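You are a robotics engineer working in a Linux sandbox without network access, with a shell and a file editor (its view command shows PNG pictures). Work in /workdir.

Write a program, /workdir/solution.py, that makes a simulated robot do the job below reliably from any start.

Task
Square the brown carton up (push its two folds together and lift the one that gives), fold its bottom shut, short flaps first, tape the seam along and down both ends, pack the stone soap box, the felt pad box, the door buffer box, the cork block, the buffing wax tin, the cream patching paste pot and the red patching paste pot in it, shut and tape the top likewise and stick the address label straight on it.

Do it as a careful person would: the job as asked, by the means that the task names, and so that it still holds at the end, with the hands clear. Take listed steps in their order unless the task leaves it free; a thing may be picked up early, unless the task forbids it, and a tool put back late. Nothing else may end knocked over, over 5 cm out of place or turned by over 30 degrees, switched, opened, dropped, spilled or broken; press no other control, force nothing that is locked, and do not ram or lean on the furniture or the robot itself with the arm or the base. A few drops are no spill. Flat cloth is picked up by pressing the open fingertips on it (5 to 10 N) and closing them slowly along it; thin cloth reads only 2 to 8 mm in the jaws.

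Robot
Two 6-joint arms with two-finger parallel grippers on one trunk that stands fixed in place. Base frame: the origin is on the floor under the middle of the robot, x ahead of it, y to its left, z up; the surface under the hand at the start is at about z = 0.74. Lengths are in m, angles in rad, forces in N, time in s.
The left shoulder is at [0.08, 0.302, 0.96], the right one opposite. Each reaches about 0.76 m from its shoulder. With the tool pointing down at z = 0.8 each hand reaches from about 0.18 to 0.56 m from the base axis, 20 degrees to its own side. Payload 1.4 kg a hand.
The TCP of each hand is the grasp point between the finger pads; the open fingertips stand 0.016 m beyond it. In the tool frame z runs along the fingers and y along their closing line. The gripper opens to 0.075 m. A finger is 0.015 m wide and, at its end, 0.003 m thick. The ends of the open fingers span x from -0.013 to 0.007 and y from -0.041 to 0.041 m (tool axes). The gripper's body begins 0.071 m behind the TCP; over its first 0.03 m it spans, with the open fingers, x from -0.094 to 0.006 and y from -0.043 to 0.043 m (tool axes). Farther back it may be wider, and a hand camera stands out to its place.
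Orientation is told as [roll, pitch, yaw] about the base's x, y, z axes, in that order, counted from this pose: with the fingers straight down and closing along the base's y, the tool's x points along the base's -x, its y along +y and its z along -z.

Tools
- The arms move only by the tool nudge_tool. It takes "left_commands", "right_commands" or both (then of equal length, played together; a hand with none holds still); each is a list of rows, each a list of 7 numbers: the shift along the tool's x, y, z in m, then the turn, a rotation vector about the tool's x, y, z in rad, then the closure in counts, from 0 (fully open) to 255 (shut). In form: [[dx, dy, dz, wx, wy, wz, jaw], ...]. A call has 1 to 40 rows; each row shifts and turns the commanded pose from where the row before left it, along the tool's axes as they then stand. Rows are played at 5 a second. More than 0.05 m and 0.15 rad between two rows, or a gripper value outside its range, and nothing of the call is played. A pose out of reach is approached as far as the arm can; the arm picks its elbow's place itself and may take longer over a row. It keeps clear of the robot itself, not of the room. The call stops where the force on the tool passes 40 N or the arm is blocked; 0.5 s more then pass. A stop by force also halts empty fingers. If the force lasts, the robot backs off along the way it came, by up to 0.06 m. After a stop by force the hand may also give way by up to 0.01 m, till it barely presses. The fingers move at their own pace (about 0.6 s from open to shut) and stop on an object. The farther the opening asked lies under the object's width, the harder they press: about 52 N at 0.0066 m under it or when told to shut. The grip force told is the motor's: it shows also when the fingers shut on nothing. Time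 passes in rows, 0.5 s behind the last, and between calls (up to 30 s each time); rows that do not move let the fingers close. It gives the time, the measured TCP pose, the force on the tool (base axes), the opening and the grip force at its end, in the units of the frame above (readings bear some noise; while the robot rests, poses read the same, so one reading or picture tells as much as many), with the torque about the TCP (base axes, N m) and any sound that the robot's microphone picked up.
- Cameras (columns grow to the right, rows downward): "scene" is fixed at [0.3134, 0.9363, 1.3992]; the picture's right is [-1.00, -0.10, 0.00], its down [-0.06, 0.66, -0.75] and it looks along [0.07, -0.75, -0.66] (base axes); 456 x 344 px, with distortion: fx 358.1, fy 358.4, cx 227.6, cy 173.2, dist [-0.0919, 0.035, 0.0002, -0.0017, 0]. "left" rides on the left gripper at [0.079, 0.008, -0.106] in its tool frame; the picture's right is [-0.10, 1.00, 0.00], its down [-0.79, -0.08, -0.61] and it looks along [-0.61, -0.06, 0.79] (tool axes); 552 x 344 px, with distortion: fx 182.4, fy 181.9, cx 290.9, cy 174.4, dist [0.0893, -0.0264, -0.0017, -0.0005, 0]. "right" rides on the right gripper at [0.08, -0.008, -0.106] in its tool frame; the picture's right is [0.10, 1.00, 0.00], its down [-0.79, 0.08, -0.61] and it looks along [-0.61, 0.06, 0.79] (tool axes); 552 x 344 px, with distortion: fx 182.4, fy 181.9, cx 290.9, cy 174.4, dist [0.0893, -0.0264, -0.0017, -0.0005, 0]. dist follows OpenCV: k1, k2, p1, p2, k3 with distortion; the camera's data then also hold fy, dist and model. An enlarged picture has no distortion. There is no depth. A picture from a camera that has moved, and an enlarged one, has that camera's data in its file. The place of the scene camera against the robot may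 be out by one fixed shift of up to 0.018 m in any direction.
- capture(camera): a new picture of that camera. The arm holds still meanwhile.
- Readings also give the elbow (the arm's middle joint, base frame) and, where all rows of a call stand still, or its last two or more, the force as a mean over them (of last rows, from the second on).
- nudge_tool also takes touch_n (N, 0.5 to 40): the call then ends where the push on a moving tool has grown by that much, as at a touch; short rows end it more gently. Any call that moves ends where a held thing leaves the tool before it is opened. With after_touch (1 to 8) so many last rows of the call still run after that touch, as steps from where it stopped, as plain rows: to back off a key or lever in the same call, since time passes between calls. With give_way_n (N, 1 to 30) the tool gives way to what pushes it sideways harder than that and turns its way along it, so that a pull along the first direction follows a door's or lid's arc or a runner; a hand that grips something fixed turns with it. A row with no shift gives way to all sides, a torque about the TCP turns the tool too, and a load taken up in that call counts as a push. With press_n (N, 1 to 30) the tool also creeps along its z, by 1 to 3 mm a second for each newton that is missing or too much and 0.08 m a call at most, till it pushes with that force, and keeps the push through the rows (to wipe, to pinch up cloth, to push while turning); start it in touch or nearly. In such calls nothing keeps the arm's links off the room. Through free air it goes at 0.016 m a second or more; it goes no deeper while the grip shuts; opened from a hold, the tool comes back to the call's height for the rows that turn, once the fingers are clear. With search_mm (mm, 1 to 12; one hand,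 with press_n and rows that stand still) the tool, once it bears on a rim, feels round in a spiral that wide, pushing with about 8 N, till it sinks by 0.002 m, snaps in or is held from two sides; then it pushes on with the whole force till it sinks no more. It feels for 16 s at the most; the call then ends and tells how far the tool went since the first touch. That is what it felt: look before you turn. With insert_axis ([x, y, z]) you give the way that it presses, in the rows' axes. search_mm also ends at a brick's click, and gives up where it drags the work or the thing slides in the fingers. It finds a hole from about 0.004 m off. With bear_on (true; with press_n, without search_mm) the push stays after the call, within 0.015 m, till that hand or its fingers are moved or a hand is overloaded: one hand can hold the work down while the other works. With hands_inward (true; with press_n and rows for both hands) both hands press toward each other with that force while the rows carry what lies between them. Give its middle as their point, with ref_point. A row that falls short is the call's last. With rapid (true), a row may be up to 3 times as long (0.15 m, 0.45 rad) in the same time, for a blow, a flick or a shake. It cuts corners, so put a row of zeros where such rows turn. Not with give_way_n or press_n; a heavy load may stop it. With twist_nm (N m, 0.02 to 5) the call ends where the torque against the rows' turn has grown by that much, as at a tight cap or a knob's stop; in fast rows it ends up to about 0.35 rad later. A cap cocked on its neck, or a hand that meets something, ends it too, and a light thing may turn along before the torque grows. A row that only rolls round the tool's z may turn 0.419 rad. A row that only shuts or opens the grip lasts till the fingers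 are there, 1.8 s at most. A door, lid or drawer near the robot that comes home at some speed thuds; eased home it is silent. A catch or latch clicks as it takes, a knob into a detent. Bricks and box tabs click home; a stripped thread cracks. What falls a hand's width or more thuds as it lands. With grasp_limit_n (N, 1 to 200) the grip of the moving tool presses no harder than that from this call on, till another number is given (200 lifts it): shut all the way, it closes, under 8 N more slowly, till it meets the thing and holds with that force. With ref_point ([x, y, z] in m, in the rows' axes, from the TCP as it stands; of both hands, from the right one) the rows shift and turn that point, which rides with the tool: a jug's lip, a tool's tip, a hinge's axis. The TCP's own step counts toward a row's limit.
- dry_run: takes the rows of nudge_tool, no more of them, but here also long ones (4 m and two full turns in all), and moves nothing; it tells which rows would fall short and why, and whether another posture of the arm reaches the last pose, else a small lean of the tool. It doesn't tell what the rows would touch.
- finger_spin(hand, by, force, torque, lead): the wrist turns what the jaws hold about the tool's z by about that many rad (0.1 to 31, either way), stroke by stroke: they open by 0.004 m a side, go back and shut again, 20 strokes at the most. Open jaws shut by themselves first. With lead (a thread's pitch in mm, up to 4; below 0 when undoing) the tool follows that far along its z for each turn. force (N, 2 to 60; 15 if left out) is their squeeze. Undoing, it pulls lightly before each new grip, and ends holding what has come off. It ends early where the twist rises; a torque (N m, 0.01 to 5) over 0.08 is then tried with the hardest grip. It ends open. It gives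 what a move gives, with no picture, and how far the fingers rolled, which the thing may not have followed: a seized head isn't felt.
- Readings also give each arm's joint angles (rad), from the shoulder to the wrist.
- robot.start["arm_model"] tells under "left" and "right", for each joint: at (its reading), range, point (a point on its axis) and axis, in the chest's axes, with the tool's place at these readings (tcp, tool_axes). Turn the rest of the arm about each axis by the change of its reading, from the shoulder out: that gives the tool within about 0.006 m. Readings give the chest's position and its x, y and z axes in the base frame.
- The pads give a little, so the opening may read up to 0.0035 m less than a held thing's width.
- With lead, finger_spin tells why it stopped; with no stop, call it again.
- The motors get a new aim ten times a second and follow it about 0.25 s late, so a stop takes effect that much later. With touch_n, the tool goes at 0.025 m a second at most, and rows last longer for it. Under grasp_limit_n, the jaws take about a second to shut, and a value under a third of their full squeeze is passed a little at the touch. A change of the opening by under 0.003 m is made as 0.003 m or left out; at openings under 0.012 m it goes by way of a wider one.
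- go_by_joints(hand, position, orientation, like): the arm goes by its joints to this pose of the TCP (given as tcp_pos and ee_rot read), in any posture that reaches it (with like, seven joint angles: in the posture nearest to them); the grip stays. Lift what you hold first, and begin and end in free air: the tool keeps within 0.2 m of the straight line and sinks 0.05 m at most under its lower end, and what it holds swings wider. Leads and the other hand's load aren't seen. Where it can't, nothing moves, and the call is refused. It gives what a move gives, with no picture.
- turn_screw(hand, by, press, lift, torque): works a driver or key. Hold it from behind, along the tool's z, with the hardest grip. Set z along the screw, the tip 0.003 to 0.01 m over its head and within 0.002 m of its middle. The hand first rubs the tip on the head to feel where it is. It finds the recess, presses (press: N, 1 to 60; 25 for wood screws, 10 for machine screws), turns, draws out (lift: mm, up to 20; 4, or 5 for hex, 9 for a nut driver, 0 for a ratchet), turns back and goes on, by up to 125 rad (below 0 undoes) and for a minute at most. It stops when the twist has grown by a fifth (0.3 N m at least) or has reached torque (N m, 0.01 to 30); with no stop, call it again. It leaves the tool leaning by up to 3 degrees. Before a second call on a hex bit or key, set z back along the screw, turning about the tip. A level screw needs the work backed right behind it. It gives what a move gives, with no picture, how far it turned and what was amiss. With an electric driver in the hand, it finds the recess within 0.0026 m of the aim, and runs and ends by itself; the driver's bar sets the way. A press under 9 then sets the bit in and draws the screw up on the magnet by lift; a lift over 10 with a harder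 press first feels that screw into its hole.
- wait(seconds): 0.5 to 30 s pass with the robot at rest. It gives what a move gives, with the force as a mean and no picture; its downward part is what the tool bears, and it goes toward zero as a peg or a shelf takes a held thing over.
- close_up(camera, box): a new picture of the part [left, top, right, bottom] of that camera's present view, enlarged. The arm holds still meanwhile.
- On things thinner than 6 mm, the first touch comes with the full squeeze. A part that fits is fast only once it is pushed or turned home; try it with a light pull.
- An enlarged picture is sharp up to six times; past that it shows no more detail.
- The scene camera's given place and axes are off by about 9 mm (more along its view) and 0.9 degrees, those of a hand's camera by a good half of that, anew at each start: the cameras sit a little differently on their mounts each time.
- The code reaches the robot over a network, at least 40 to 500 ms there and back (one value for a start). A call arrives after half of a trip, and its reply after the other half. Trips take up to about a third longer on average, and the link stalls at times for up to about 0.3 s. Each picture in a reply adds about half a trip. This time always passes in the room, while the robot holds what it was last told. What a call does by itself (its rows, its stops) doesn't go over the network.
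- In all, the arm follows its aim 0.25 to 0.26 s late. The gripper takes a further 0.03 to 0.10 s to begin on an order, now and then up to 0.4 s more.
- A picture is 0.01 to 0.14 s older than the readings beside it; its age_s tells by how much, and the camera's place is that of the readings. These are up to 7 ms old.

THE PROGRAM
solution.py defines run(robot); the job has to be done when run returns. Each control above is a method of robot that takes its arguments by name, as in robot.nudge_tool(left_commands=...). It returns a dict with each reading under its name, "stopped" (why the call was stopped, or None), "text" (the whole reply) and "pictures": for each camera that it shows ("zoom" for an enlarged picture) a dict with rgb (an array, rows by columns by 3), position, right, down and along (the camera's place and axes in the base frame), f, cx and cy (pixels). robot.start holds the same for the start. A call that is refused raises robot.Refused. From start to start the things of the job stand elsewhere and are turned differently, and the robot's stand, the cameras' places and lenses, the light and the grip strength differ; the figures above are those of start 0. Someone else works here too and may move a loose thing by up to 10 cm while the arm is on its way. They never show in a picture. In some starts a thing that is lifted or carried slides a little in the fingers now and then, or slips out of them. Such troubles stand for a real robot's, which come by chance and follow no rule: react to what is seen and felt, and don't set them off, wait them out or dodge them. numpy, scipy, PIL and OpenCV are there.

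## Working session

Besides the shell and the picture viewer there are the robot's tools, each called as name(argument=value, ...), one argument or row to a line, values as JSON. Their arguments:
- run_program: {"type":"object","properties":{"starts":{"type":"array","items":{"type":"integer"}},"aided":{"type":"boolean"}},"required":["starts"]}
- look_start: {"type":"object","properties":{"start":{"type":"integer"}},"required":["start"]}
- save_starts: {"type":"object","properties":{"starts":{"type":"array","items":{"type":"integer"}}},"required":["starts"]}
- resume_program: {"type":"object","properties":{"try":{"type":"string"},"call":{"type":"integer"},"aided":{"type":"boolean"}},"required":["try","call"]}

Start 0 reads:
clock: 0.0
left_tcp_pos: [0.2787, 0.3219, 1.0282]
left_ee_rot: [-0.005, -0.004, -0.016]
left_wrist_force: [-0.5, 0.2, 0.4]
left_moment: [-0.01, 0.04, 0.0]
left_gripper_width: 0.0749
left_grasp_force: 0.1
left_joint angles: [-0.084, -0.019, 0.0, 1.653, 1.506, 1.566, -0.101]
left_elbow: [0.0751, 0.3009, 1.2239]
right_tcp_pos: [0.2696, 0.0001, 0.9544]
right_ee_rot: [0.007, 0.004, 0.019]
right_wrist_force: [0.3, -0.7, 0.1]
right_moment: [0.01, 0.0, -0.02]
right_gripper_width: 0.0749
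right_grasp_force: 0.1
right_joint angles: [0.867, 0.475, 0.0, 1.337, 1.326, 1.564, 0.848]
right_elbow: [0.1511, -0.1931, 1.1949]
chest position: [-0.0001, 0.0001, 0.9601]
chest axes: [[1.0, 0.0, 0.0], [0.0, 1.0, 0.0], [0.0, 0.0, 1.0]]
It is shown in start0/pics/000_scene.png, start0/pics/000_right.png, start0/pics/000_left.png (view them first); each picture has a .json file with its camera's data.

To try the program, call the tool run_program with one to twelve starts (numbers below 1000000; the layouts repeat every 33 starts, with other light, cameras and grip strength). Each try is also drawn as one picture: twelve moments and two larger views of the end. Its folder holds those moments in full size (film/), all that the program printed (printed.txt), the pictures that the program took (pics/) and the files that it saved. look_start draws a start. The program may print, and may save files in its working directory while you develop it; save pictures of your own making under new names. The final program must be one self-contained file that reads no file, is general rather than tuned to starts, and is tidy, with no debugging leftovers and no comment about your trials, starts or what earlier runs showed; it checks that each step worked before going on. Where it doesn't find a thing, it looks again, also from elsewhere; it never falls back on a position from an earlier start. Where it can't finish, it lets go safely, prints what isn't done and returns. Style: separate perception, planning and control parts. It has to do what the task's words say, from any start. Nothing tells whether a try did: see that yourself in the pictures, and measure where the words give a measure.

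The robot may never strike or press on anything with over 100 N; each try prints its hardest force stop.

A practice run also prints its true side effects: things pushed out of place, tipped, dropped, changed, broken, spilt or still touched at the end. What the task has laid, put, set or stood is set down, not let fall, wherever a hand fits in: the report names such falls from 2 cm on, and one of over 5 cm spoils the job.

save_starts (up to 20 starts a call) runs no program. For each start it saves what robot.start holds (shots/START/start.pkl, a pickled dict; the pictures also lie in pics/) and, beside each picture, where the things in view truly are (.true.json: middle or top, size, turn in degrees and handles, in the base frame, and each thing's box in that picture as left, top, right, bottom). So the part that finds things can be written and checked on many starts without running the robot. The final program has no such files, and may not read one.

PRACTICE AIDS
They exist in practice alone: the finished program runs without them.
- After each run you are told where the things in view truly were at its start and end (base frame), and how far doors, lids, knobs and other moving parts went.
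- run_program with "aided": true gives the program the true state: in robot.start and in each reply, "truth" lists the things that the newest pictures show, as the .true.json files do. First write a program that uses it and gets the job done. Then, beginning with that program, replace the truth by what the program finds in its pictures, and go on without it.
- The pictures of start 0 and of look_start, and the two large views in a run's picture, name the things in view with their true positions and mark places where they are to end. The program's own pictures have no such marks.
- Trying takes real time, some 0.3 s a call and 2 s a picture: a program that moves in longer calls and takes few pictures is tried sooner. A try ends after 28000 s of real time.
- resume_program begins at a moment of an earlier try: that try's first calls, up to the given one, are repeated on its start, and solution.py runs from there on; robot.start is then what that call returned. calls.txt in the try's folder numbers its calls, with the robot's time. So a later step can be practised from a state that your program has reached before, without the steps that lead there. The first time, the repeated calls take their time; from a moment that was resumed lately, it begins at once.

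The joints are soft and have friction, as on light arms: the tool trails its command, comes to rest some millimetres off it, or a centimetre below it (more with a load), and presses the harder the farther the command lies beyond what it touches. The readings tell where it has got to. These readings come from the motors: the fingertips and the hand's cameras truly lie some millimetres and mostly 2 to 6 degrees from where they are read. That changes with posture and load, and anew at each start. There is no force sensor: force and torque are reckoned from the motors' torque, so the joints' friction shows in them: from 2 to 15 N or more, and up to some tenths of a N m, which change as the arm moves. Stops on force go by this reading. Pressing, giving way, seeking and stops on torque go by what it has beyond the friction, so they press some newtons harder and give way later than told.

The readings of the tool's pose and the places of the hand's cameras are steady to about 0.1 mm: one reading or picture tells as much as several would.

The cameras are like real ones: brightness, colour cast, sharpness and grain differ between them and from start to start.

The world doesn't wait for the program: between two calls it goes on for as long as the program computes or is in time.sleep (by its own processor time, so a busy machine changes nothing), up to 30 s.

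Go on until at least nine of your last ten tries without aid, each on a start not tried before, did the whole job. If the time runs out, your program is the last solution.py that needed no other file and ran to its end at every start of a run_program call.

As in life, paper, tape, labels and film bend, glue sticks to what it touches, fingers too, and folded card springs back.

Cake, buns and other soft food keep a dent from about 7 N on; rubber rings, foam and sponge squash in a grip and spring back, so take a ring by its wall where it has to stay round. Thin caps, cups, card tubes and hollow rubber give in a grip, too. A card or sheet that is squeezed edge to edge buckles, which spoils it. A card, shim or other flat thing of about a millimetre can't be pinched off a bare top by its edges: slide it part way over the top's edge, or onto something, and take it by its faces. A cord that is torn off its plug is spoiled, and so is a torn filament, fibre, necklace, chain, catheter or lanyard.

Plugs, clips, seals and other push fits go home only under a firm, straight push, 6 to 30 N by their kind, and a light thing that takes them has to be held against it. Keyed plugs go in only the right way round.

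```bash
cd /workdir; ls -laR . | head -50; nproc; free -g; python3 -c "import numpy, scipy, cv2, PIL; print(numpy.__version__, scipy.__version__, cv2.__version__, PIL.__version__)"; python3 --version
```

```text
.:
total 16
drwxr-xr-x  4 agent agent 4096 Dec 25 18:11 .
drwxr-xr-x 22 root  root  4096 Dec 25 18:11 ..
drwxr-xr-x  2 agent agent 4096 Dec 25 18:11 pics
drwxr-xr-x  3 agent agent 4096 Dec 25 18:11 start0

./pics:
total 8
drwxr-xr-x 2 agent agent 4096 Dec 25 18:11 .
drwxr-xr-x 4 agent agent 4096 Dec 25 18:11 ..

./start0:
total 12
drwxr-xr-x 3 agent agent 4096 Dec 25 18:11 .
drwxr-xr-x 4 agent agent 4096 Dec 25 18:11 ..
drwxr-xr-x 2 agent agent 4096 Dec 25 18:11 pics

./start0/pics:
total 852
drwxr-xr-x 2 agent agent   4096 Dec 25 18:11 .
drwxr-xr-x 3 agent agent   4096 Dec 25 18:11 ..
-rw-r--r-- 1 agent agent    279 Jan  1  1970 000_left.json
-rw-r--r-- 1 agent agent 288722 Jan  1  1970 000_left.png
-rw-r--r-- 1 agent agent    278 Jan  1  1970 000_right.json
-rw-r--r-- 1 agent agent 284694 Jan  1  1970 000_right.png
-rw-r--r-- 1 agent agent    275 Jan  1  1970 000_scene.json
-rw-r--r-- 1 agent agent 272342 Jan  1  1970 000_scene.png
2
               total        used        free      shared  buff/cache   available
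Mem:               3           0           3           0           0           3
Swap:              0           0           0
2.3.5 1.16.1 4.12.0 12.3.0
Python 3.13.15
```

View /workdir/start0/pics/000_scene.png

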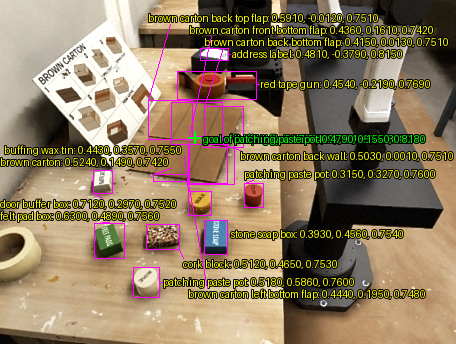

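View /workdir/start0/pics/000_right.png

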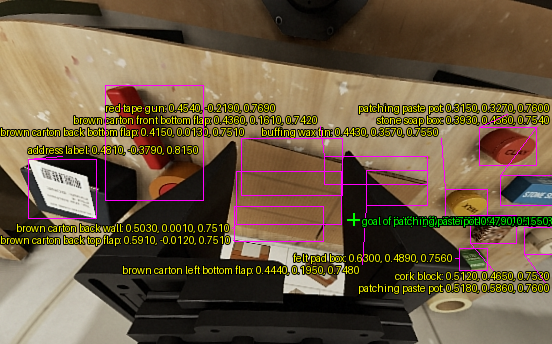

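View /workdir/start0/pics/000_left.png

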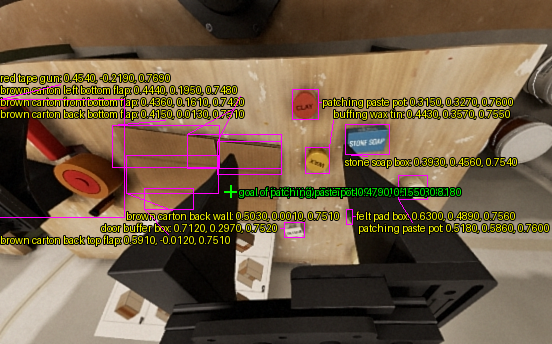

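save_starts(
  starts=[0,1,2,3,4,5,6,7,8,9,10,11,12,13,14,15,16,17,18,19],
)

```text
shots/0: start.pkl, pics/000_scene.true.json, pics/000_right.true.json, pics/000_left.true.json
shots/1: start.pkl, pics/000_scene.true.json, pics/000_right.true.json, pics/000_left.true.json
shots/2: start.pkl, pics/000_scene.true.json, pics/000_right.true.json, pics/000_left.true.json
shots/3: start.pkl, pics/000_scene.true.json, pics/000_right.true.json, pics/000_left.true.json
shots/4: start.pkl, pics/000_scene.true.json, pics/000_right.true.json, pics/000_left.true.json
shots/5: start.pkl, pics/000_scene.true.json, pics/000_right.true.json, pics/000_left.true.json
shots/6: start.pkl, pics/000_scene.true.json, pics/000_right.true.json, pics/000_left.true.json
shots/7: start.pkl, pics/000_scene.true.json, pics/000_right.true.json, pics/000_left.true.json
shots/8: start.pkl, pics/000_scene.true.json, pics/000_right.true.json, pics/000_left.true.json
shots/9: start.pkl, pics/000_scene.true.json, pics/000_right.true.json, pics/000_left.true.json
shots/10: start.pkl, pics/000_scene.true.json, pics/000_right.true.json, pics/000_left.true.json
shots/11: start.pkl, pics/000_scene.true.json, pics/000_right.true.json, pics/000_left.true.json
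shots/12: start.pkl, pics/000_scene.true.json, pics/000_right.true.json, pics/000_left.true.json
shots/13: start.pkl, pics/000_scene.true.json, pics/000_right.true.json, pics/000_left.true.json
shots/14: start.pkl, pics/000_scene.true.json, pics/000_right.true.json, pics/000_left.true.json
shots/15: start.pkl, pics/000_scene.true.json, pics/000_right.true.json, pics/000_left.true.json
shots/16: start.pkl, pics/000_scene.true.json, pics/000_right.true.json, pics/000_left.true.json
shots/17: start.pkl, pics/000_scene.true.json, pics/000_right.true.json, pics/000_left.true.json
shots/18: start.pkl, pics/000_scene.true.json, pics/000_right.true.json, pics/000_left.true.json
shots/19: start.pkl, pics/000_scene.true.json, pics/000_right.true.json, pics/000_left.true.json
```

```bash
cd /workdir; cat start0/pics/*.json; echo; ls -R shots | head -40
```

```text
{"position": [0.1993, 0.3315, 1.1345], "right": [0.1138, 0.9935, -0.0049], "down": [0.7834, -0.0866, 0.6154], "along": [0.611, -0.0739, -0.7881], "f": 182.4, "cx": 290.9, "cy": 174.4, "fy": 181.9, "dist": [0.0893, -0.0264, -0.0017, -0.0005, 0], "model": "radial", "age_s": 0.114}{"position": [0.1901, -0.0093, 1.0605], "right": [-0.1158, 0.9933, 0.0074], "down": [0.7872, 0.0872, 0.6104], "along": [0.6057, 0.0765, -0.792], "f": 182.4, "cx": 290.9, "cy": 174.4, "fy": 181.9, "dist": [0.0893, -0.0264, -0.0017, -0.0005, 0], "model": "radial", "age_s": 0.093}{"position": [0.3134, 0.9363, 1.3992], "right": [-0.9952, -0.0981, 0.0], "down": [-0.0647, 0.6568, -0.7513], "along": [0.0737, -0.7476, -0.66], "f": 358.1, "cx": 227.6, "cy": 173.2, "fy": 358.4, "dist": [-0.0919, 0.035, 0.0002, -0.0017, 0], "model": "radial", "age_s": 0.114}
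shots:
0
1
10
11
12
13
14
15
16
17
18
19
2
3
4
5
6
7
8
9

shots/0:
pics
start.pkl

shots/0/pics:
000_left.json
000_left.png
000_left.true.json
000_right.json
000_right.png
000_right.true.json
000_scene.json
000_scene.png
000_scene.true.json

shots/1:
pics
start.pkl
```

save_starts(
  starts=[20,21,22,23,24,25,26,27,28,29,30,31,32],
)

```text
shots/20: start.pkl, pics/000_scene.true.json, pics/000_right.true.json, pics/000_left.true.json
shots/21: start.pkl, pics/000_scene.true.json, pics/000_right.true.json, pics/000_left.true.json
shots/22: start.pkl, pics/000_scene.true.json, pics/000_right.true.json, pics/000_left.true.json
shots/23: start.pkl, pics/000_scene.true.json, pics/000_right.true.json, pics/000_left.true.json
shots/24: start.pkl, pics/000_scene.true.json, pics/000_right.true.json, pics/000_left.true.json
shots/25: start.pkl, pics/000_scene.true.json, pics/000_right.true.json, pics/000_left.true.json
shots/26: start.pkl, pics/000_scene.true.json, pics/000_right.true.json, pics/000_left.true.json
shots/27: start.pkl, pics/000_scene.true.json, pics/000_right.true.json, pics/000_left.true.json
shots/28: start.pkl, pics/000_scene.true.json, pics/000_right.true.json, pics/000_left.true.json
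shots/29: start.pkl, pics/000_scene.true.json, pics/000_right.true.json, pics/000_left.true.json
shots/30: start.pkl, pics/000_scene.true.json, pics/000_right.true.json, pics/000_left.true.json
shots/31: start.pkl, pics/000_scene.true.json, pics/000_right.true.json, pics/000_left.true.json
shots/32: start.pkl, pics/000_scene.true.json, pics/000_right.true.json, pics/000_left.true.json
```

```bash
cd /workdir; cat shots/0/pics/000_scene.true.json; echo; python3 -c "
import pickle
d=pickle.load(open('shots/0/start.pkl','rb'))
for k,v in d.items():
    if k=='pictures':
        for c,p in v.items():
            print(c,{a:(b if a!='rgb' else b.shape) for a,b in p.items()})
    else: print(k,v)
"
```

```text
{"time_s": 0.0, "things": [{"name": "brown carton", "centre": [0.524, 0.149, 0.742], "size": [0.22, 0.101, 0.004], "yaw": -98.0, "tilt": 0, "foot_top_z": [0.74, 0.743], "box": [153, 174, 189, 181]}, {"name": "stone soap box", "centre": [0.393, 0.456, 0.754], "size": [0.075, 0.048, 0.028], "yaw": 95.0, "tilt": 0, "foot_top_z": [0.74, 0.768], "box": [204, 220, 227, 254]}, {"name": "brown carton inside", "top": [0.479, 0.155, 0.818], "size": [0.208, 0.138], "yaw": -98.0}, {"name": "felt pad box", "centre": [0.63, 0.489, 0.756], "size": [0.062, 0.045, 0.032], "yaw": 123.0, "tilt": 0, "foot_top_z": [0.74, 0.772], "box": [94, 223, 124, 258]}, {"name": "door buffer box", "centre": [0.712, 0.297, 0.752], "size": [0.055, 0.04, 0.025], "yaw": -74.0, "tilt": 0, "foot_top_z": [0.74, 0.765], "box": [93, 170, 112, 193]}, {"name": "cork block", "centre": [0.512, 0.465, 0.753], "size": [0.045, 0.07, 0.026], "yaw": -77.0, "tilt": 0, "foot_top_z": [0.74, 0.766], "box": [146, 224, 179, 249]}, {"name": "buffing wax tin", "centre": [0.443, 0.357, 0.755], "size": [0.054, 0.054, 0.03], "yaw":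 -114.0, "tilt": 0, "foot_top_z": [0.74, 0.77], "box": [188, 191, 211, 215]}, {"name": "patching paste pot", "centre": [0.518, 0.586, 0.76], "size": [0.046, 0.046, 0.04], "yaw": 57.0, "tilt": 0, "foot_top_z": [0.74, 0.78], "box": [133, 267, 159, 297]}, {"name": "patching paste pot", "centre": [0.315, 0.327, 0.76], "size": [0.046, 0.046, 0.04], "yaw": 96.0, "tilt": 0, "foot_top_z": [0.74, 0.78], "box": [244, 183, 263, 207]}, {"name": "address label", "centre": [0.481, -0.379, 0.815], "size": [0.076, 0.114, 0.0], "yaw": -108.0, "tilt": 0, "foot_top_z": [0.814, 0.816], "box": [200, 48, 228, 60]}, {"name": "brown carton back bottom flap", "centre": [0.415, 0.013, 0.751], "handles": [[0.381, -0.019, 0.751]], "moves": "turns", "axis": [-0.14, -0.99, 0.0], "pivot": [0.453, 0.007, 0.751], "now": 0.0, "shut_open": [90.0, 0.0], "box": [204, 106, 243, 147]}, {"name": "brown carton back wall", "centre": [0.503, 0.001, 0.751], "moves": "turns", "axis": [-0.99, 0.14, 0.0], "pivot": [0.488, -0.108, 0.749], "now": 178.0, "shut_open": [90.0, 0.0], "box": [171, 102, 222, 144]}, {"name": "brown carton front bottom flap", "centre": [0.436, 0.161, 0.742], "handles": [[0.411, 0.201, 0.742]], "moves": "turns", "axis": [0.14, 0.99, 0.0], "pivot": [0.473, 0.156, 0.742], "now": 0.0, "shut_open": [90.0, 0.0], "box": [189, 136, 234, 184]}, {"name": "brown carton left bottom flap", "centre": [0.444, 0.195, 0.748], "handles": [[0.411, 0.176, 0.749]], "moves": "turns", "axis": [-0.14, -0.99, 0.03], "pivot": [0.482, 0.19, 0.748], "now": 0.0, "shut_open": [90.0, 0.0], "box": [188, 144, 227, 183]}, {"name": "red tape gun", "centre": [0.454, -0.219, 0.769], "size": [0.307, 0.125, 0.058], "yaw": 7.0, "tilt": 0, "foot_top_z": [0.74, 0.798], "handles": [[0.363, -0.248, 0.769]], "box": [177, 71, 256, 99]}, {"name":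 "brown carton back top flap", "centre": [0.591, -0.012, 0.751], "handles": [[0.62, -0.016, 0.751]], "moves": "turns", "axis": [0.14, 0.99, 0.0], "pivot": [0.553, -0.006, 0.751], "now": 0.0, "shut_open": [90.0, 0.0], "box": [148, 100, 192, 139]}]}
stopped None
text clock: 0.0
left_tcp_pos: [0.2787, 0.3219, 1.0282]
left_ee_rot: [-0.005, -0.004, -0.016]
left_wrist_force: [-0.5, 0.2, 0.4]
left_moment: [-0.01, 0.04, 0.0]
left_gripper_width: 0.0749
left_grasp_force: 0.1
left_joint angles: [-0.084, -0.019, 0.0, 1.653, 1.506, 1.566, -0.101]
left_elbow: [0.0751, 0.3009, 1.2239]
right_tcp_pos: [0.2696, 0.0001, 0.9544]
right_ee_rot: [0.007, 0.004, 0.019]
right_wrist_force: [0.3, -0.7, 0.1]
right_moment: [0.01, 0.0, -0.02]
right_gripper_width: 0.0749
right_grasp_force: 0.1
right_joint angles: [0.867, 0.475, 0.0, 1.337, 1.326, 1.564, 0.848]
right_elbow: [0.1511, -0.1931, 1.1949]
chest position: [-0.0001, 0.0001, 0.9601]
chest axes: [[1.0, 0.0, 0.0], [0.0, 1.0, 0.0], [0.0, 0.0, 1.0]]
clock 0.0
left_tcp_pos [0.2787, 0.3219, 1.0282]
left_ee_rot [-0.005, -0.004, -0.016]
left_wrist_force [-0.5, 0.2, 0.4]
left_moment [-0.01, 0.04, 0.0]
left_gripper_width 0.0749
left_grasp_force 0.1
left_joint angles [-0.084, -0.019, 0.0, 1.653, 1.506, 1.566, -0.101]
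left_elbow [0.0751, 0.3009, 1.2239]
right_tcp_pos [0.2696, 0.0001, 0.9544]
right_ee_rot [0.007, 0.004, 0.019]
right_wrist_force [0.3, -0.7, 0.1]
right_moment [0.01, 0.0, -0.02]
right_gripper_width 0.0749
right_grasp_force 0.1
right_joint angles [0.867, 0.475, 0.0, 1.337, 1.326, 1.564, 0.848]
right_elbow [0.1511, -0.1931, 1.1949]
chest position [-0.0001, 0.0001, 0.9601]
chest axes [[1.0, 0.0, 0.0], [0.0, 1.0, 0.0], [0.0, 0.0, 1.0]]
scene {'position': array([0.3134, 0.9363, 1.3992]), 'right': array([-0.9952, -0.0981,  0.    ]), 'down': array([-0.0647,  0.6568, -0.7513]), 'along': array([ 0.0737, -0.7476, -0.66  ]), 'f': 358.1, 'cx': 227.6, 'cy': 173.2, 'fy': 358.4, 'dist': array([-0.0919,  0.035 ,  0.0002, -0.0017,  0.    ]), 'model': 'radial', 'age_s': 0.114, 'rgb': (344, 456, 3)}
right {'position': array([ 0.1901, -0.0093,  1.0605]), 'right': array([-0.1158,  0.9933,  0.0074]), 'down': array([0.7872, 0.0872, 0.6104]), 'along': array([ 0.6057,  0.0765, -0.792 ]), 'f': 182.4, 'cx': 290.9, 'cy': 174.4, 'fy': 181.9, 'dist': array([ 0.0893, -0.0264, -0.0017, -0.0005,  0.    ]), 'model': 'radial', 'age_s': 0.093, 'rgb': (344, 552, 3)}
left {'position': array([0.1993, 0.3315, 1.1345]), 'right': array([ 0.1138,  0.9935, -0.0049]), 'down': array([ 0.7834, -0.0866,  0.6154]), 'along': array([ 0.611 , -0.0739, -0.7881]), 'f': 182.4, 'cx': 290.9, 'cy': 174.4, 'fy': 181.9, 'dist': array([ 0.0893, -0.0264, -0.0017, -0.0005,  0.    ]), 'model': 'radial', 'age_s': 0.114, 'rgb': (344, 552, 3)}
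arm_model {'left': {'at': [-0.08465, -0.0199, 0.0, 1.653, 1.50587, 1.56469, -0.10088], 'range': [[-2.58309, 3.01942], [-1.53589, 2.05949], [0.0, 0.0], [0.03491, 3.05433], [-1.53589, 1.53589], [0.03491, 3.10669], [-2.05949, 2.05949]], 'point': [[0.06, 0.3, -0.0409], [0.0799, 0.3017, 0.0], [0.0799, 0.3017, 0.0], [0.0747, 0.3012, 0.2639], [0.322, 0.3222, 0.3086], [0.3616, 0.3256, 0.2347], [0.3224, 0.322, 0.1993]], 'axis': [[0.0, 0.0, -1.0], [-0.0845, 0.9964, 0.0], [0.0, 0.0, 0.0], [-0.0845, 0.9964, 0.0], [-0.0845, 0.9964, 0.0], [0.9964, 0.0845, 0.0027], [-0.0032, 0.0058, 1.0]], 'slides': [False, False, False, False, False, False, False], 'tcp': [0.2788, 0.322, 0.0682], 'tool_axes': [[-0.9999, 0.0162, -0.0033], [0.0163, 0.9999, -0.0058], [0.0032, -0.0058, -1.0]]}, 'right': {'at': [0.86725, 0.47403, 0.0, 1.33762, 1.32697, 1.56382, 0.84893], 'range': [[-2.58309, 3.01942], [-1.53589, 2.05949], [0.0, 0.0], [0.03491, 3.05433], [-1.53589, 1.53589], [0.03491, 3.10669], [-2.05949, 2.05949]], 'point': [[0.06, -0.3, -0.0409], [0.0729, -0.2847, 0.0], [0.0729, -0.2847, 0.0], [0.1509, -0.1928, 0.2349], [0.3141, -0.0005, 0.2347], [0.3398, 0.0298, 0.1608], [0.3141, -0.0001, 0.1254]], 'axis': [[0.0, 0.0, 1.0], [-0.7626, 0.6469, 0.0], [0.0, 0.0, 0.0], [-0.7626, 0.6469, 0.0], [-0.7626, 0.6469, 0.0], [-0.6469, -0.7626, -0.003], [-0.0034, 0.0068, -1.0]], 'slides': [False, False, False, False, False, False, False], 'tcp': [0.2697, 0.0, -0.0054], 'tool_axes': [[-0.9998, -0.0183, 0.0033], [-0.0183, 0.9998, 0.0068], [-0.0034, 0.0068, -1.0]]}}
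```

```bash
cd /workdir; mkdir -p tmp; python3 -c "
import cv2
for c in ['scene','right','left']:
    im=cv2.imread(f'shots/0/pics/000_{c}.png')
    cv2.imwrite(f'tmp/s0_{c}.png',cv2.resize(im,None,fx=2.5,fy=2.5,interpolation=cv2.INTER_CUBIC))
"
python3 - <<'E'
import json
for s in range(33):
    th={}
    for c in ['scene','right','left']:
        for t in json.load(open(f'/workdir/shots/{s}/pics/000_{c}.true.json'))['things']:
            th.setdefault(t['name'],t)
    if s<2: print(list(th))
    def f(n):
        t=th.get(n)
        if not t: return 'none'
        return f"{t.get('centre',t.get('top'))} {t['size']} {t['yaw']}"
    print(s,'C',f('brown carton'),'| in',f('brown carton inside'),'| G',f('red tape gun'),'| L',f('address label'))
E
```

```text
['brown carton', 'stone soap box', 'brown carton inside', 'felt pad box', 'door buffer box', 'cork block', 'buffing wax tin', 'patching paste pot', 'address label', 'brown carton back bottom flap', 'brown carton back wall', 'brown carton front bottom flap', 'brown carton left bottom flap', 'red tape gun', 'brown carton back top flap']
0 C [0.524, 0.149, 0.742] [0.22, 0.101, 0.004] -98.0 | in [0.479, 0.155, 0.818] [0.208, 0.138] -98.0 | G [0.454, -0.219, 0.769] [0.307, 0.125, 0.058] 7.0 | L [0.481, -0.379, 0.815] [0.076, 0.114, 0.0] -108.0
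['brown carton', 'stone soap box', 'brown carton inside', 'felt pad box', 'door buffer box', 'cork block', 'buffing wax tin', 'patching paste pot', 'address label', 'brown carton back bottom flap', 'brown carton front bottom flap', 'brown carton back wall', 'brown carton left bottom flap', 'brown carton left wall', 'brown carton back top flap']
1 C [0.435, 0.155, 0.742] [0.22, 0.101, 0.004] -90.0 | in [0.39, 0.155, 0.818] [0.208, 0.138] -90.0 | G none | L [0.51, -0.365, 0.815] [0.076, 0.114, 0.0] -90.0
2 C none | in none | G [0.504, -0.269, 0.769] [0.307, 0.125, 0.058] 7.0 | L [0.536, -0.45, 0.815] [0.076, 0.114, 0.0] -63.0
3 C [0.366, -0.023, 0.742] [0.22, 0.101, 0.004] -64.0 | in [0.326, -0.043, 0.818] [0.208, 0.138] -64.0 | G none | L [0.395, -0.518, 0.815] [0.076, 0.114, 0.0] -96.0
4 C [0.369, 0.08, 0.742] [0.22, 0.101, 0.004] -70.0 | in [0.327, 0.065, 0.818] [0.208, 0.138] -70.0 | G none | L [0.568, -0.445, 0.815] [0.076, 0.114, 0.0] -106.0
5 C [0.463, 0.069, 0.742] [0.22, 0.101, 0.004] -68.0 | in [0.422, 0.053, 0.818] [0.208, 0.138] -68.0 | G none | L [0.53, -0.453, 0.815] [0.076, 0.114, 0.0] -103.0
6 C [0.331, 0.056, 0.742] [0.22, 0.101, 0.004] -57.0 | in [0.293, 0.032, 0.818] [0.208, 0.138] -57.0 | G none | L [0.404, -0.479, 0.815] [0.076, 0.114, 0.0] -101.0
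7 C none | in [0.481, 0.113, 0.818] [0.208, 0.138] -105.0 | G none | L [0.445, -0.47, 0.815] [0.076, 0.114, 0.0] -82.0
8 C none | in [0.425, 0.076, 0.818] [0.208, 0.138] -86.0 | G none | L [0.58, -0.426, 0.815] [0.076, 0.114, 0.0] -118.0
9 C [0.498, -0.03, 0.742] [0.22, 0.101, 0.004] -98.0 | in [0.454, -0.024, 0.818] [0.208, 0.138] -98.0 | G none | L [0.611, -0.557, 0.815] [0.076, 0.114, 0.0] -79.0
10 C none | in [0.403, 0.143, 0.818] [0.208, 0.138] -86.0 | G none | L [0.541, -0.383, 0.815] [0.076, 0.114, 0.0] -128.0
11 C none | in [0.522, 0.152, 0.818] [0.208, 0.138] -95.0 | G [0.504, -0.219, 0.769] [0.307, 0.125, 0.058] 7.0 | L [0.443, -0.379, 0.815] [0.076, 0.114, 0.0] -106.0
12 C [0.485, 0.105, 0.742] [0.22, 0.101, 0.004] -90.0 | in [0.44, 0.105, 0.818] [0.208, 0.138] -90.0 | G none | L [0.56, -0.415, 0.815] [0.076, 0.114, 0.0] -90.0
13 C [0.379, 0.023, 0.742] [0.22, 0.101, 0.004] -77.0 | in [0.336, 0.013, 0.818] [0.208, 0.138] -77.0 | G none | L [0.383, -0.507, 0.815] [0.076, 0.114, 0.0] -63.0
14 C [0.416, 0.008, 0.742] [0.22, 0.101, 0.004] -86.0 | in [0.371, 0.005, 0.818] [0.208, 0.138] -86.0 | G none | L [0.51, -0.506, 0.815] [0.076, 0.114, 0.0] -109.0
15 C [0.471, 0.033, 0.742] [0.22, 0.101, 0.004] -67.0 | in [0.43, 0.016, 0.818] [0.208, 0.138] -67.0 | G none | L [0.518, -0.518, 0.815] [0.076, 0.114, 0.0] -94.0
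16 C [0.303, 0.145, 0.742] [0.22, 0.101, 0.004] -89.0 | in [0.258, 0.144, 0.818] [0.208, 0.138] -89.0 | G none | L [0.517, -0.384, 0.815] [0.076, 0.114, 0.0] -82.0
17 C [0.427, 0.029, 0.742] [0.22, 0.101, 0.004] -80.0 | in [0.383, 0.021, 0.818] [0.208, 0.138] -80.0 | G [0.454, -0.319, 0.769] [0.307, 0.125, 0.058] 7.0 | L [0.498, -0.498, 0.815] [0.076, 0.114, 0.0] -105.0
18 C [0.429, 0.129, 0.742] [0.22, 0.101, 0.004] -56.0 | in [0.392, 0.104, 0.818] [0.208, 0.138] -56.0 | G none | L [0.62, -0.412, 0.815] [0.076, 0.114, 0.0] -55.0
19 C [0.466, 0.09, 0.742] [0.22, 0.101, 0.004] -66.0 | in [0.425, 0.072, 0.818] [0.208, 0.138] -66.0 | G [0.454, -0.269, 0.769] [0.307, 0.125, 0.058] 7.0 | L [0.454, -0.463, 0.815] [0.076, 0.114, 0.0] -106.0
20 C none | in [0.417, 0.133, 0.818] [0.208, 0.138] -99.0 | G none | L [0.562, -0.443, 0.815] [0.076, 0.114, 0.0] -125.0
21 C [0.411, 0.117, 0.742] [0.22, 0.101, 0.004] -77.0 | in [0.368, 0.107, 0.818] [0.208, 0.138] -77.0 | G [0.454, -0.219, 0.769] [0.307, 0.125, 0.058] 7.0 | L [0.407, -0.399, 0.815] [0.076, 0.114, 0.0] -103.0
22 C [0.472, 0.237, 0.742] [0.22, 0.101, 0.004] -94.0 | in [0.428, 0.24, 0.818] [0.208, 0.138] -94.0 | G [0.454, -0.169, 0.769] [0.307, 0.125, 0.058] 7.0 | L [0.389, -0.346, 0.815] [0.076, 0.114, 0.0] -128.0
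23 C none | in [0.44, 0.155, 0.818] [0.208, 0.138] -90.0 | G none | L [0.56, -0.365, 0.815] [0.076, 0.114, 0.0] -90.0
24 C [0.408, 0.092, 0.742] [0.22, 0.101, 0.004] -75.0 | in [0.365, 0.081, 0.818] [0.208, 0.138] -75.0 | G none | L [0.514, -0.439, 0.815] [0.076, 0.114, 0.0] -72.0
25 C [0.463, 0.04, 0.742] [0.22, 0.101, 0.004] -89.0 | in [0.419, 0.039, 0.818] [0.208, 0.138] -89.0 | G none | L [0.421, -0.534, 0.815] [0.076, 0.114, 0.0] -92.0
26 C [0.482, 0.172, 0.742] [0.22, 0.101, 0.004] -79.0 | in [0.438, 0.164, 0.818] [0.208, 0.138] -79.0 | G none | L [0.669, -0.354, 0.815] [0.076, 0.114, 0.0] -74.0
27 C [0.291, 0.113, 0.742] [0.22, 0.101, 0.004] -83.0 | in [0.247, 0.107, 0.818] [0.208, 0.138] -83.0 | G none | L [0.5, -0.427, 0.815] [0.076, 0.114, 0.0] -83.0
28 C [0.457, 0.034, 0.742] [0.22, 0.101, 0.004] -92.0 | in [0.413, 0.036, 0.818] [0.208, 0.138] -92.0 | G none | L [0.572, -0.505, 0.815] [0.076, 0.114, 0.0] -78.0
29 C [0.481, 0.24, 0.742] [0.22, 0.101, 0.004] -76.0 | in [0.437, 0.229, 0.818] [0.208, 0.138] -76.0 | G [0.454, -0.169, 0.769] [0.307, 0.125, 0.058] 7.0 | L [0.461, -0.348, 0.815] [0.076, 0.114, 0.0] -99.0
30 C none | in [0.421, 0.089, 0.818] [0.208, 0.138] -96.0 | G [0.454, -0.269, 0.769] [0.307, 0.125, 0.058] 7.0 | L [0.43, -0.423, 0.815] [0.076, 0.114, 0.0] -99.0
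31 C [0.353, 0.133, 0.742] [0.22, 0.101, 0.004] -86.0 | in [0.308, 0.129, 0.818] [0.208, 0.138] -86.0 | G none | L [0.411, -0.415, 0.815] [0.076, 0.114, 0.0] -71.0
32 C [0.396, 0.081, 0.742] [0.22, 0.101, 0.004] -110.0 | in [0.354, 0.096, 0.818] [0.208, 0.138] -110.0 | G [0.404, -0.269, 0.769] [0.307, 0.125, 0.058] 7.0 | L [0.447, -0.459, 0.815] [0.076, 0.114, 0.0] -67.0
```

View /workdir/tmp/s0_scene.png

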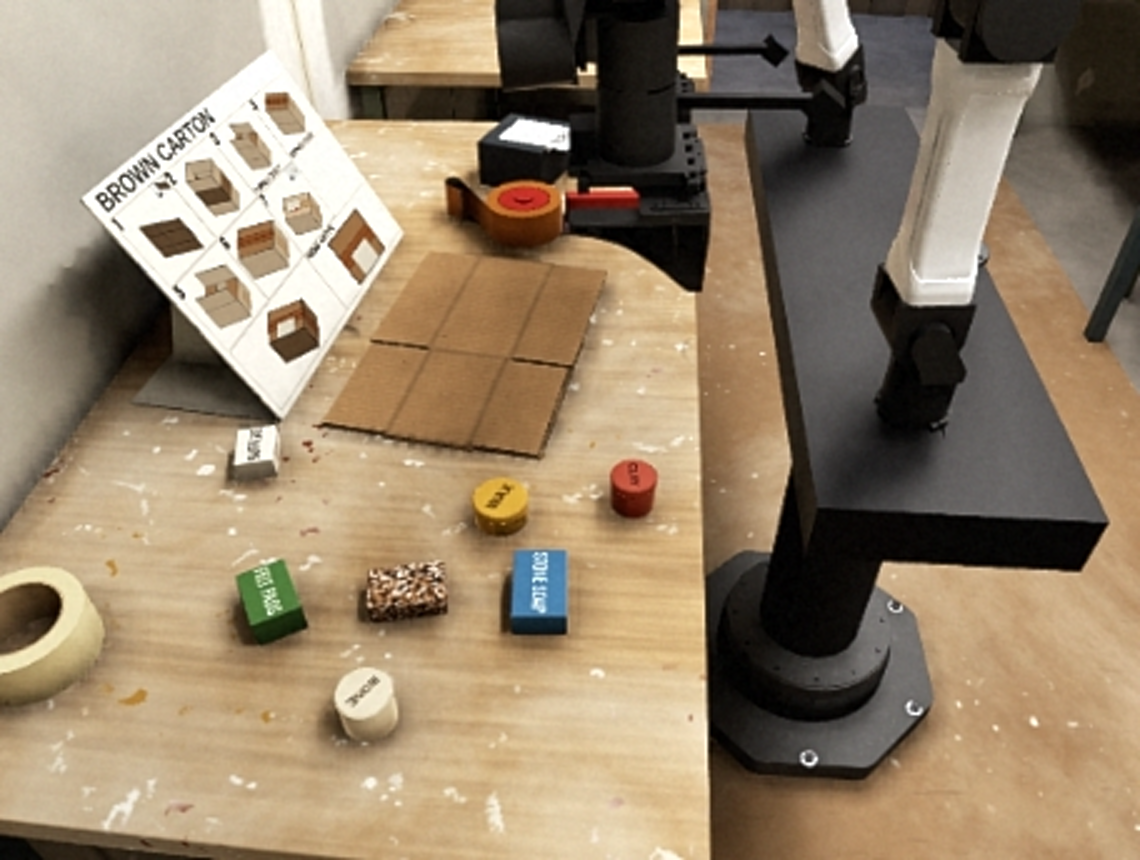

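View /workdir/tmp/s0_right.png

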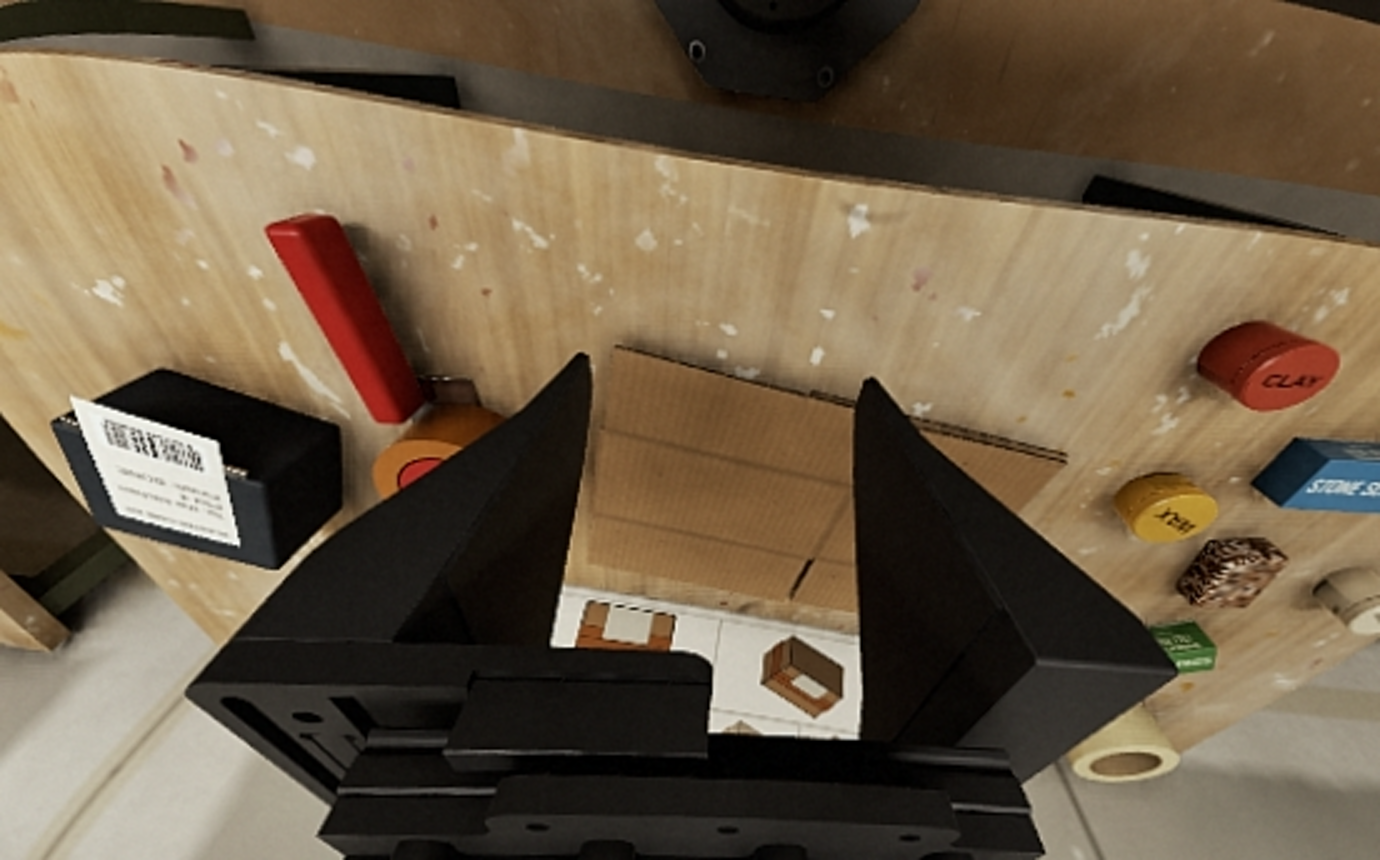

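```bash
cd /workdir; python3 -c "
import cv2,numpy as np
for k,rng in enumerate([range(0,12),range(12,24),range(24,33)]):
    ims=[]
    for s in rng:
        im=cv2.imread(f'shots/{s}/pics/000_scene.png')
        im=cv2.resize(im,(456,344))
        cv2.putText(im,str(s),(5,20),0,0.7,(0,0,255),2)
        ims.append(im)
    while len(ims)<12: ims.append(np.zeros_like(ims[0]))
    cv2.imwrite(f'tmp/mos{k}.png',np.vstack([np.hstack(ims[i*4:i*4+4]) for i in range(3)]))
"
python3 - <<'E'
import pickle,numpy as np
np.set_printoptions(precision=3,suppress=True)
for s in range(0,33,3):
    d=pickle.load(open(f'/workdir/shots/{s}/start.pkl','rb'))
    p=d['pictures']['scene']
    print(s,p['position'],p['along'],p['f'],p['rgb'].shape,d['pictures']['left']['f'],d['pictures']['left']['rgb'].shape,d['left_tcp_pos'],d['right_tcp_pos'],d['chest position'])
E
```

```text
0 [0.313 0.936 1.399] [ 0.074 -0.748 -0.66 ] 358.1 (344, 456, 3) 182.4 (344, 552, 3) [0.2787, 0.3219, 1.0282] [0.2696, 0.0001, 0.9544] [-0.0001, 0.0001, 0.9601]
3 [ 0.24  -0.609  1.683] [ 0.162  0.501 -0.85 ] 252.9 (344, 456, 3) 182.4 (344, 552, 3) [0.2843, 0.5654, 0.9552] [0.2675, -0.0371, 0.9541] [0.0001, -0.0001, 0.9599]
6 [ 0.275 -0.625  1.628] [ 0.151  0.544 -0.825] 261.0 (344, 456, 3) 182.4 (344, 552, 3) [0.2649, 0.2934, 0.9826] [0.2673, -0.0364, 0.9544] [0.0002, 0.0002, 0.9599]
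9 [ 0.176 -0.793  1.54 ] [ 0.332  0.656 -0.678] 312.8 (344, 456, 3) 182.4 (344, 552, 3) [0.278, 0.5718, 0.9534] [0.2629, -0.0623, 1.0067] [-0.0003, 0.0002, 0.9602]
12 [ 0.166 -0.678  1.524] [ 0.345  0.651 -0.676] 339.4 (344, 456, 3) 182.4 (344, 552, 3) [0.3385, 0.3337, 0.954] [0.2688, -0.0003, 0.9754] [0.0, -0.0001, 0.96]
15 [ 0.402 -0.797  1.514] [ 0.07   0.683 -0.727] 287.2 (344, 456, 3) 182.4 (344, 552, 3) [0.2793, 0.5674, 0.9548] [0.265, -0.058, 0.9917] [0.0001, -0.0001, 0.9599]
18 [0.248 0.851 1.361] [ 0.262 -0.721 -0.642] 347.8 (344, 456, 3) 182.4 (344, 552, 3) [0.2532, 0.3038, 1.0259] [0.2691, 0.0144, 0.9546] [-0.0001, 0.0001, 0.9601]
21 [0.278 0.693 1.604] [ 0.162 -0.527 -0.834] 320.1 (344, 456, 3) 182.4 (344, 552, 3) [0.1784, 0.527, 0.9827] [0.3087, -0.3693, 0.9492] [-0.0, 0.0001, 0.9601]
24 [ 0.27  -0.597  1.638] [ 0.13   0.557 -0.82 ] 274.3 (344, 456, 3) 182.4 (344, 552, 3) [0.2416, 0.5962, 0.9565] [0.2679, -0.0274, 0.9549] [0.0, 0.0, 0.9601]
27 [ 0.068 -0.057  1.837] [ 0.331  0.137 -0.934] 327.8 (344, 456, 3) 182.4 (344, 552, 3) [0.2975, 0.3234, 0.9534] [0.2665, 0.0403, 0.9552] [0.0, 0.0001, 0.9602]
30 [-0.244  1.089  2.084] [ 0.39  -0.556 -0.734] 421.4 (344, 456, 3) 182.4 (344, 552, 3) [0.3175, 0.2348, 0.9951] [0.2699, -0.0268, 0.9544] [0.0002, 0.0001, 0.96]
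```

View /workdir/tmp/mos0.png

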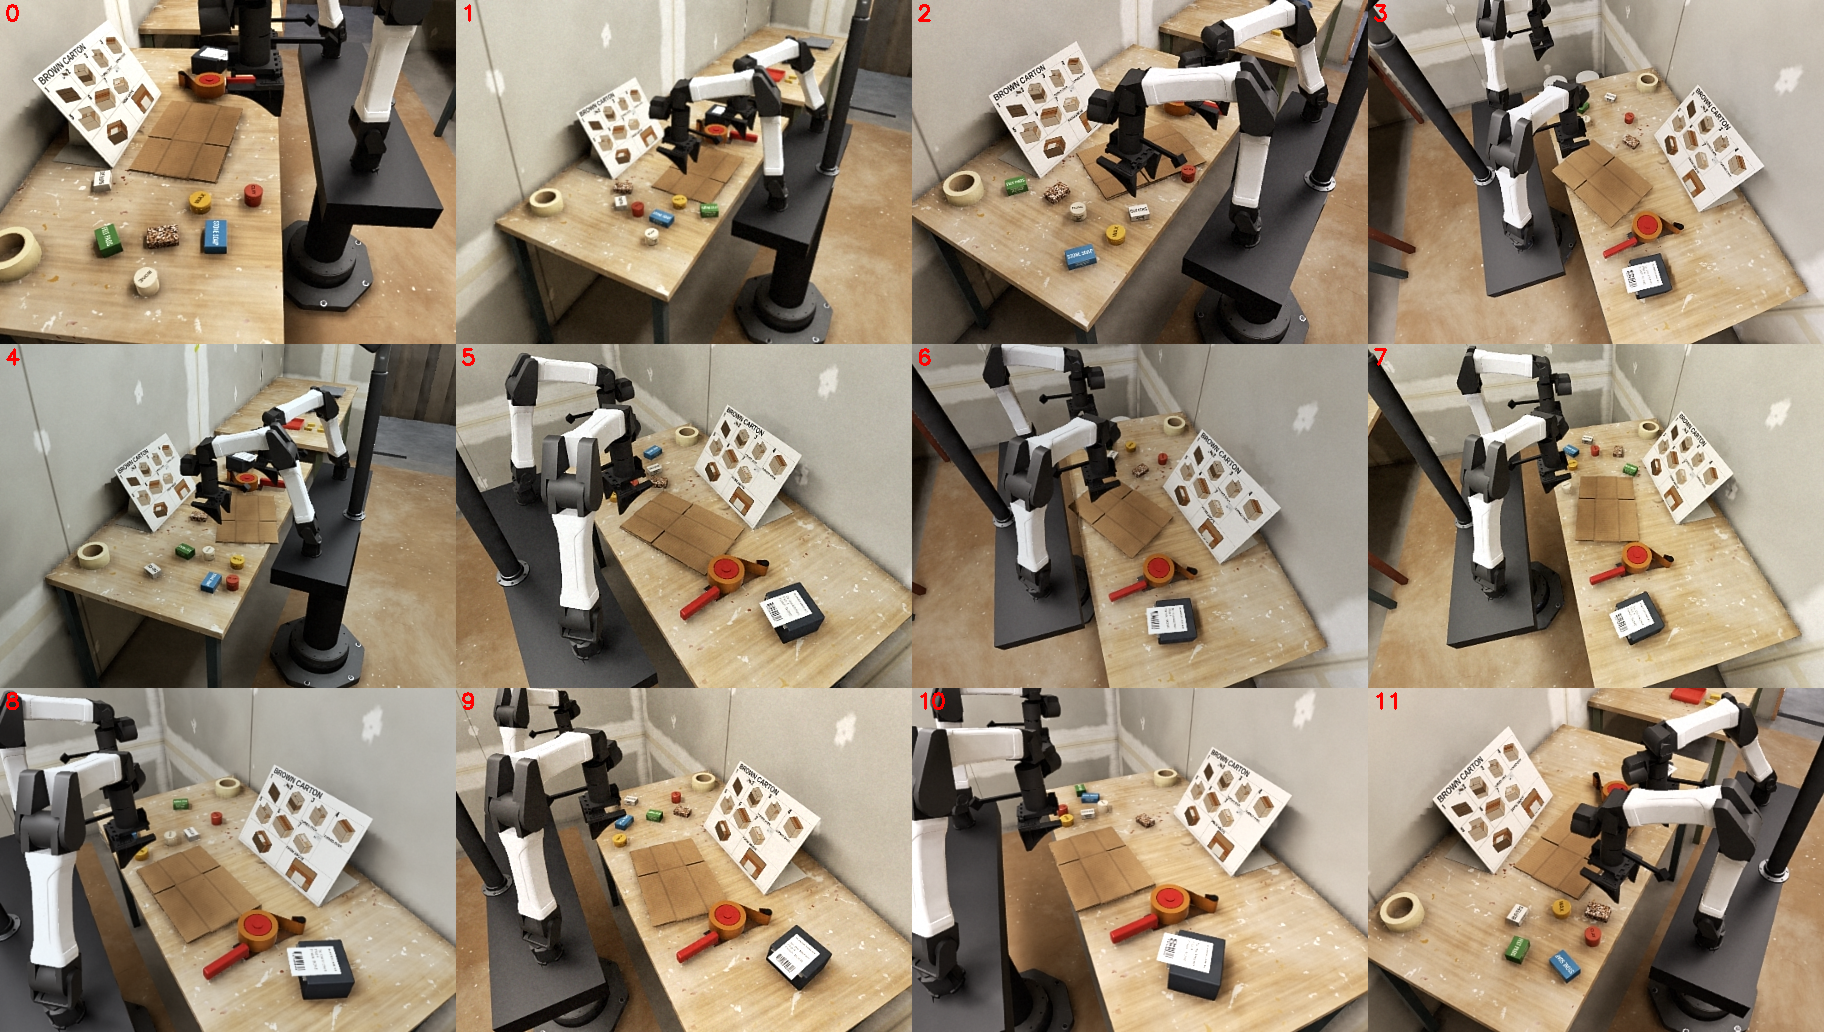

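```bash
cd /workdir; cat > solution.py <<'E'
import os, json, numpy as np
def run(robot):
    print(os.getcwd(), os.path.exists('/workdir/shots'), os.listdir('.'))
    print([a for a in dir(robot) if not a.startswith('_')])
    print(json.dumps(robot.start.get('truth')))
    for box in ([240,70,380,200],[255,75,325,135],[300,100,375,160],[238,115,310,175],[270,140,345,205],[140,200,300,300],[270,235,370,315],[120,150,270,260]):
        r=robot.close_up(camera='scene',box=box)
        print(r['text'])
        print({k:(v if k!='rgb' else v.shape) for k,v in r['pictures']['zoom'].items()})
    r=robot.nudge_tool(right_commands=[[0,0,-0.02,0,0,0,255]]*3)
    print(r['text']); print(r.keys(), r['pictures'].keys())
    print(json.dumps(r.get('truth')))
    r=robot.dry_run(right_commands=[[-0.3,0,0,0,0,0,255],[-0.3,0,0,0,0,0,255]])
    print(r['text']); print(r.keys())
    r=robot.wait(seconds=0.5)
    print(r['text']); print(r.keys())
    print(json.dumps(r.get('truth')))
E
```

```text
(no output)
```

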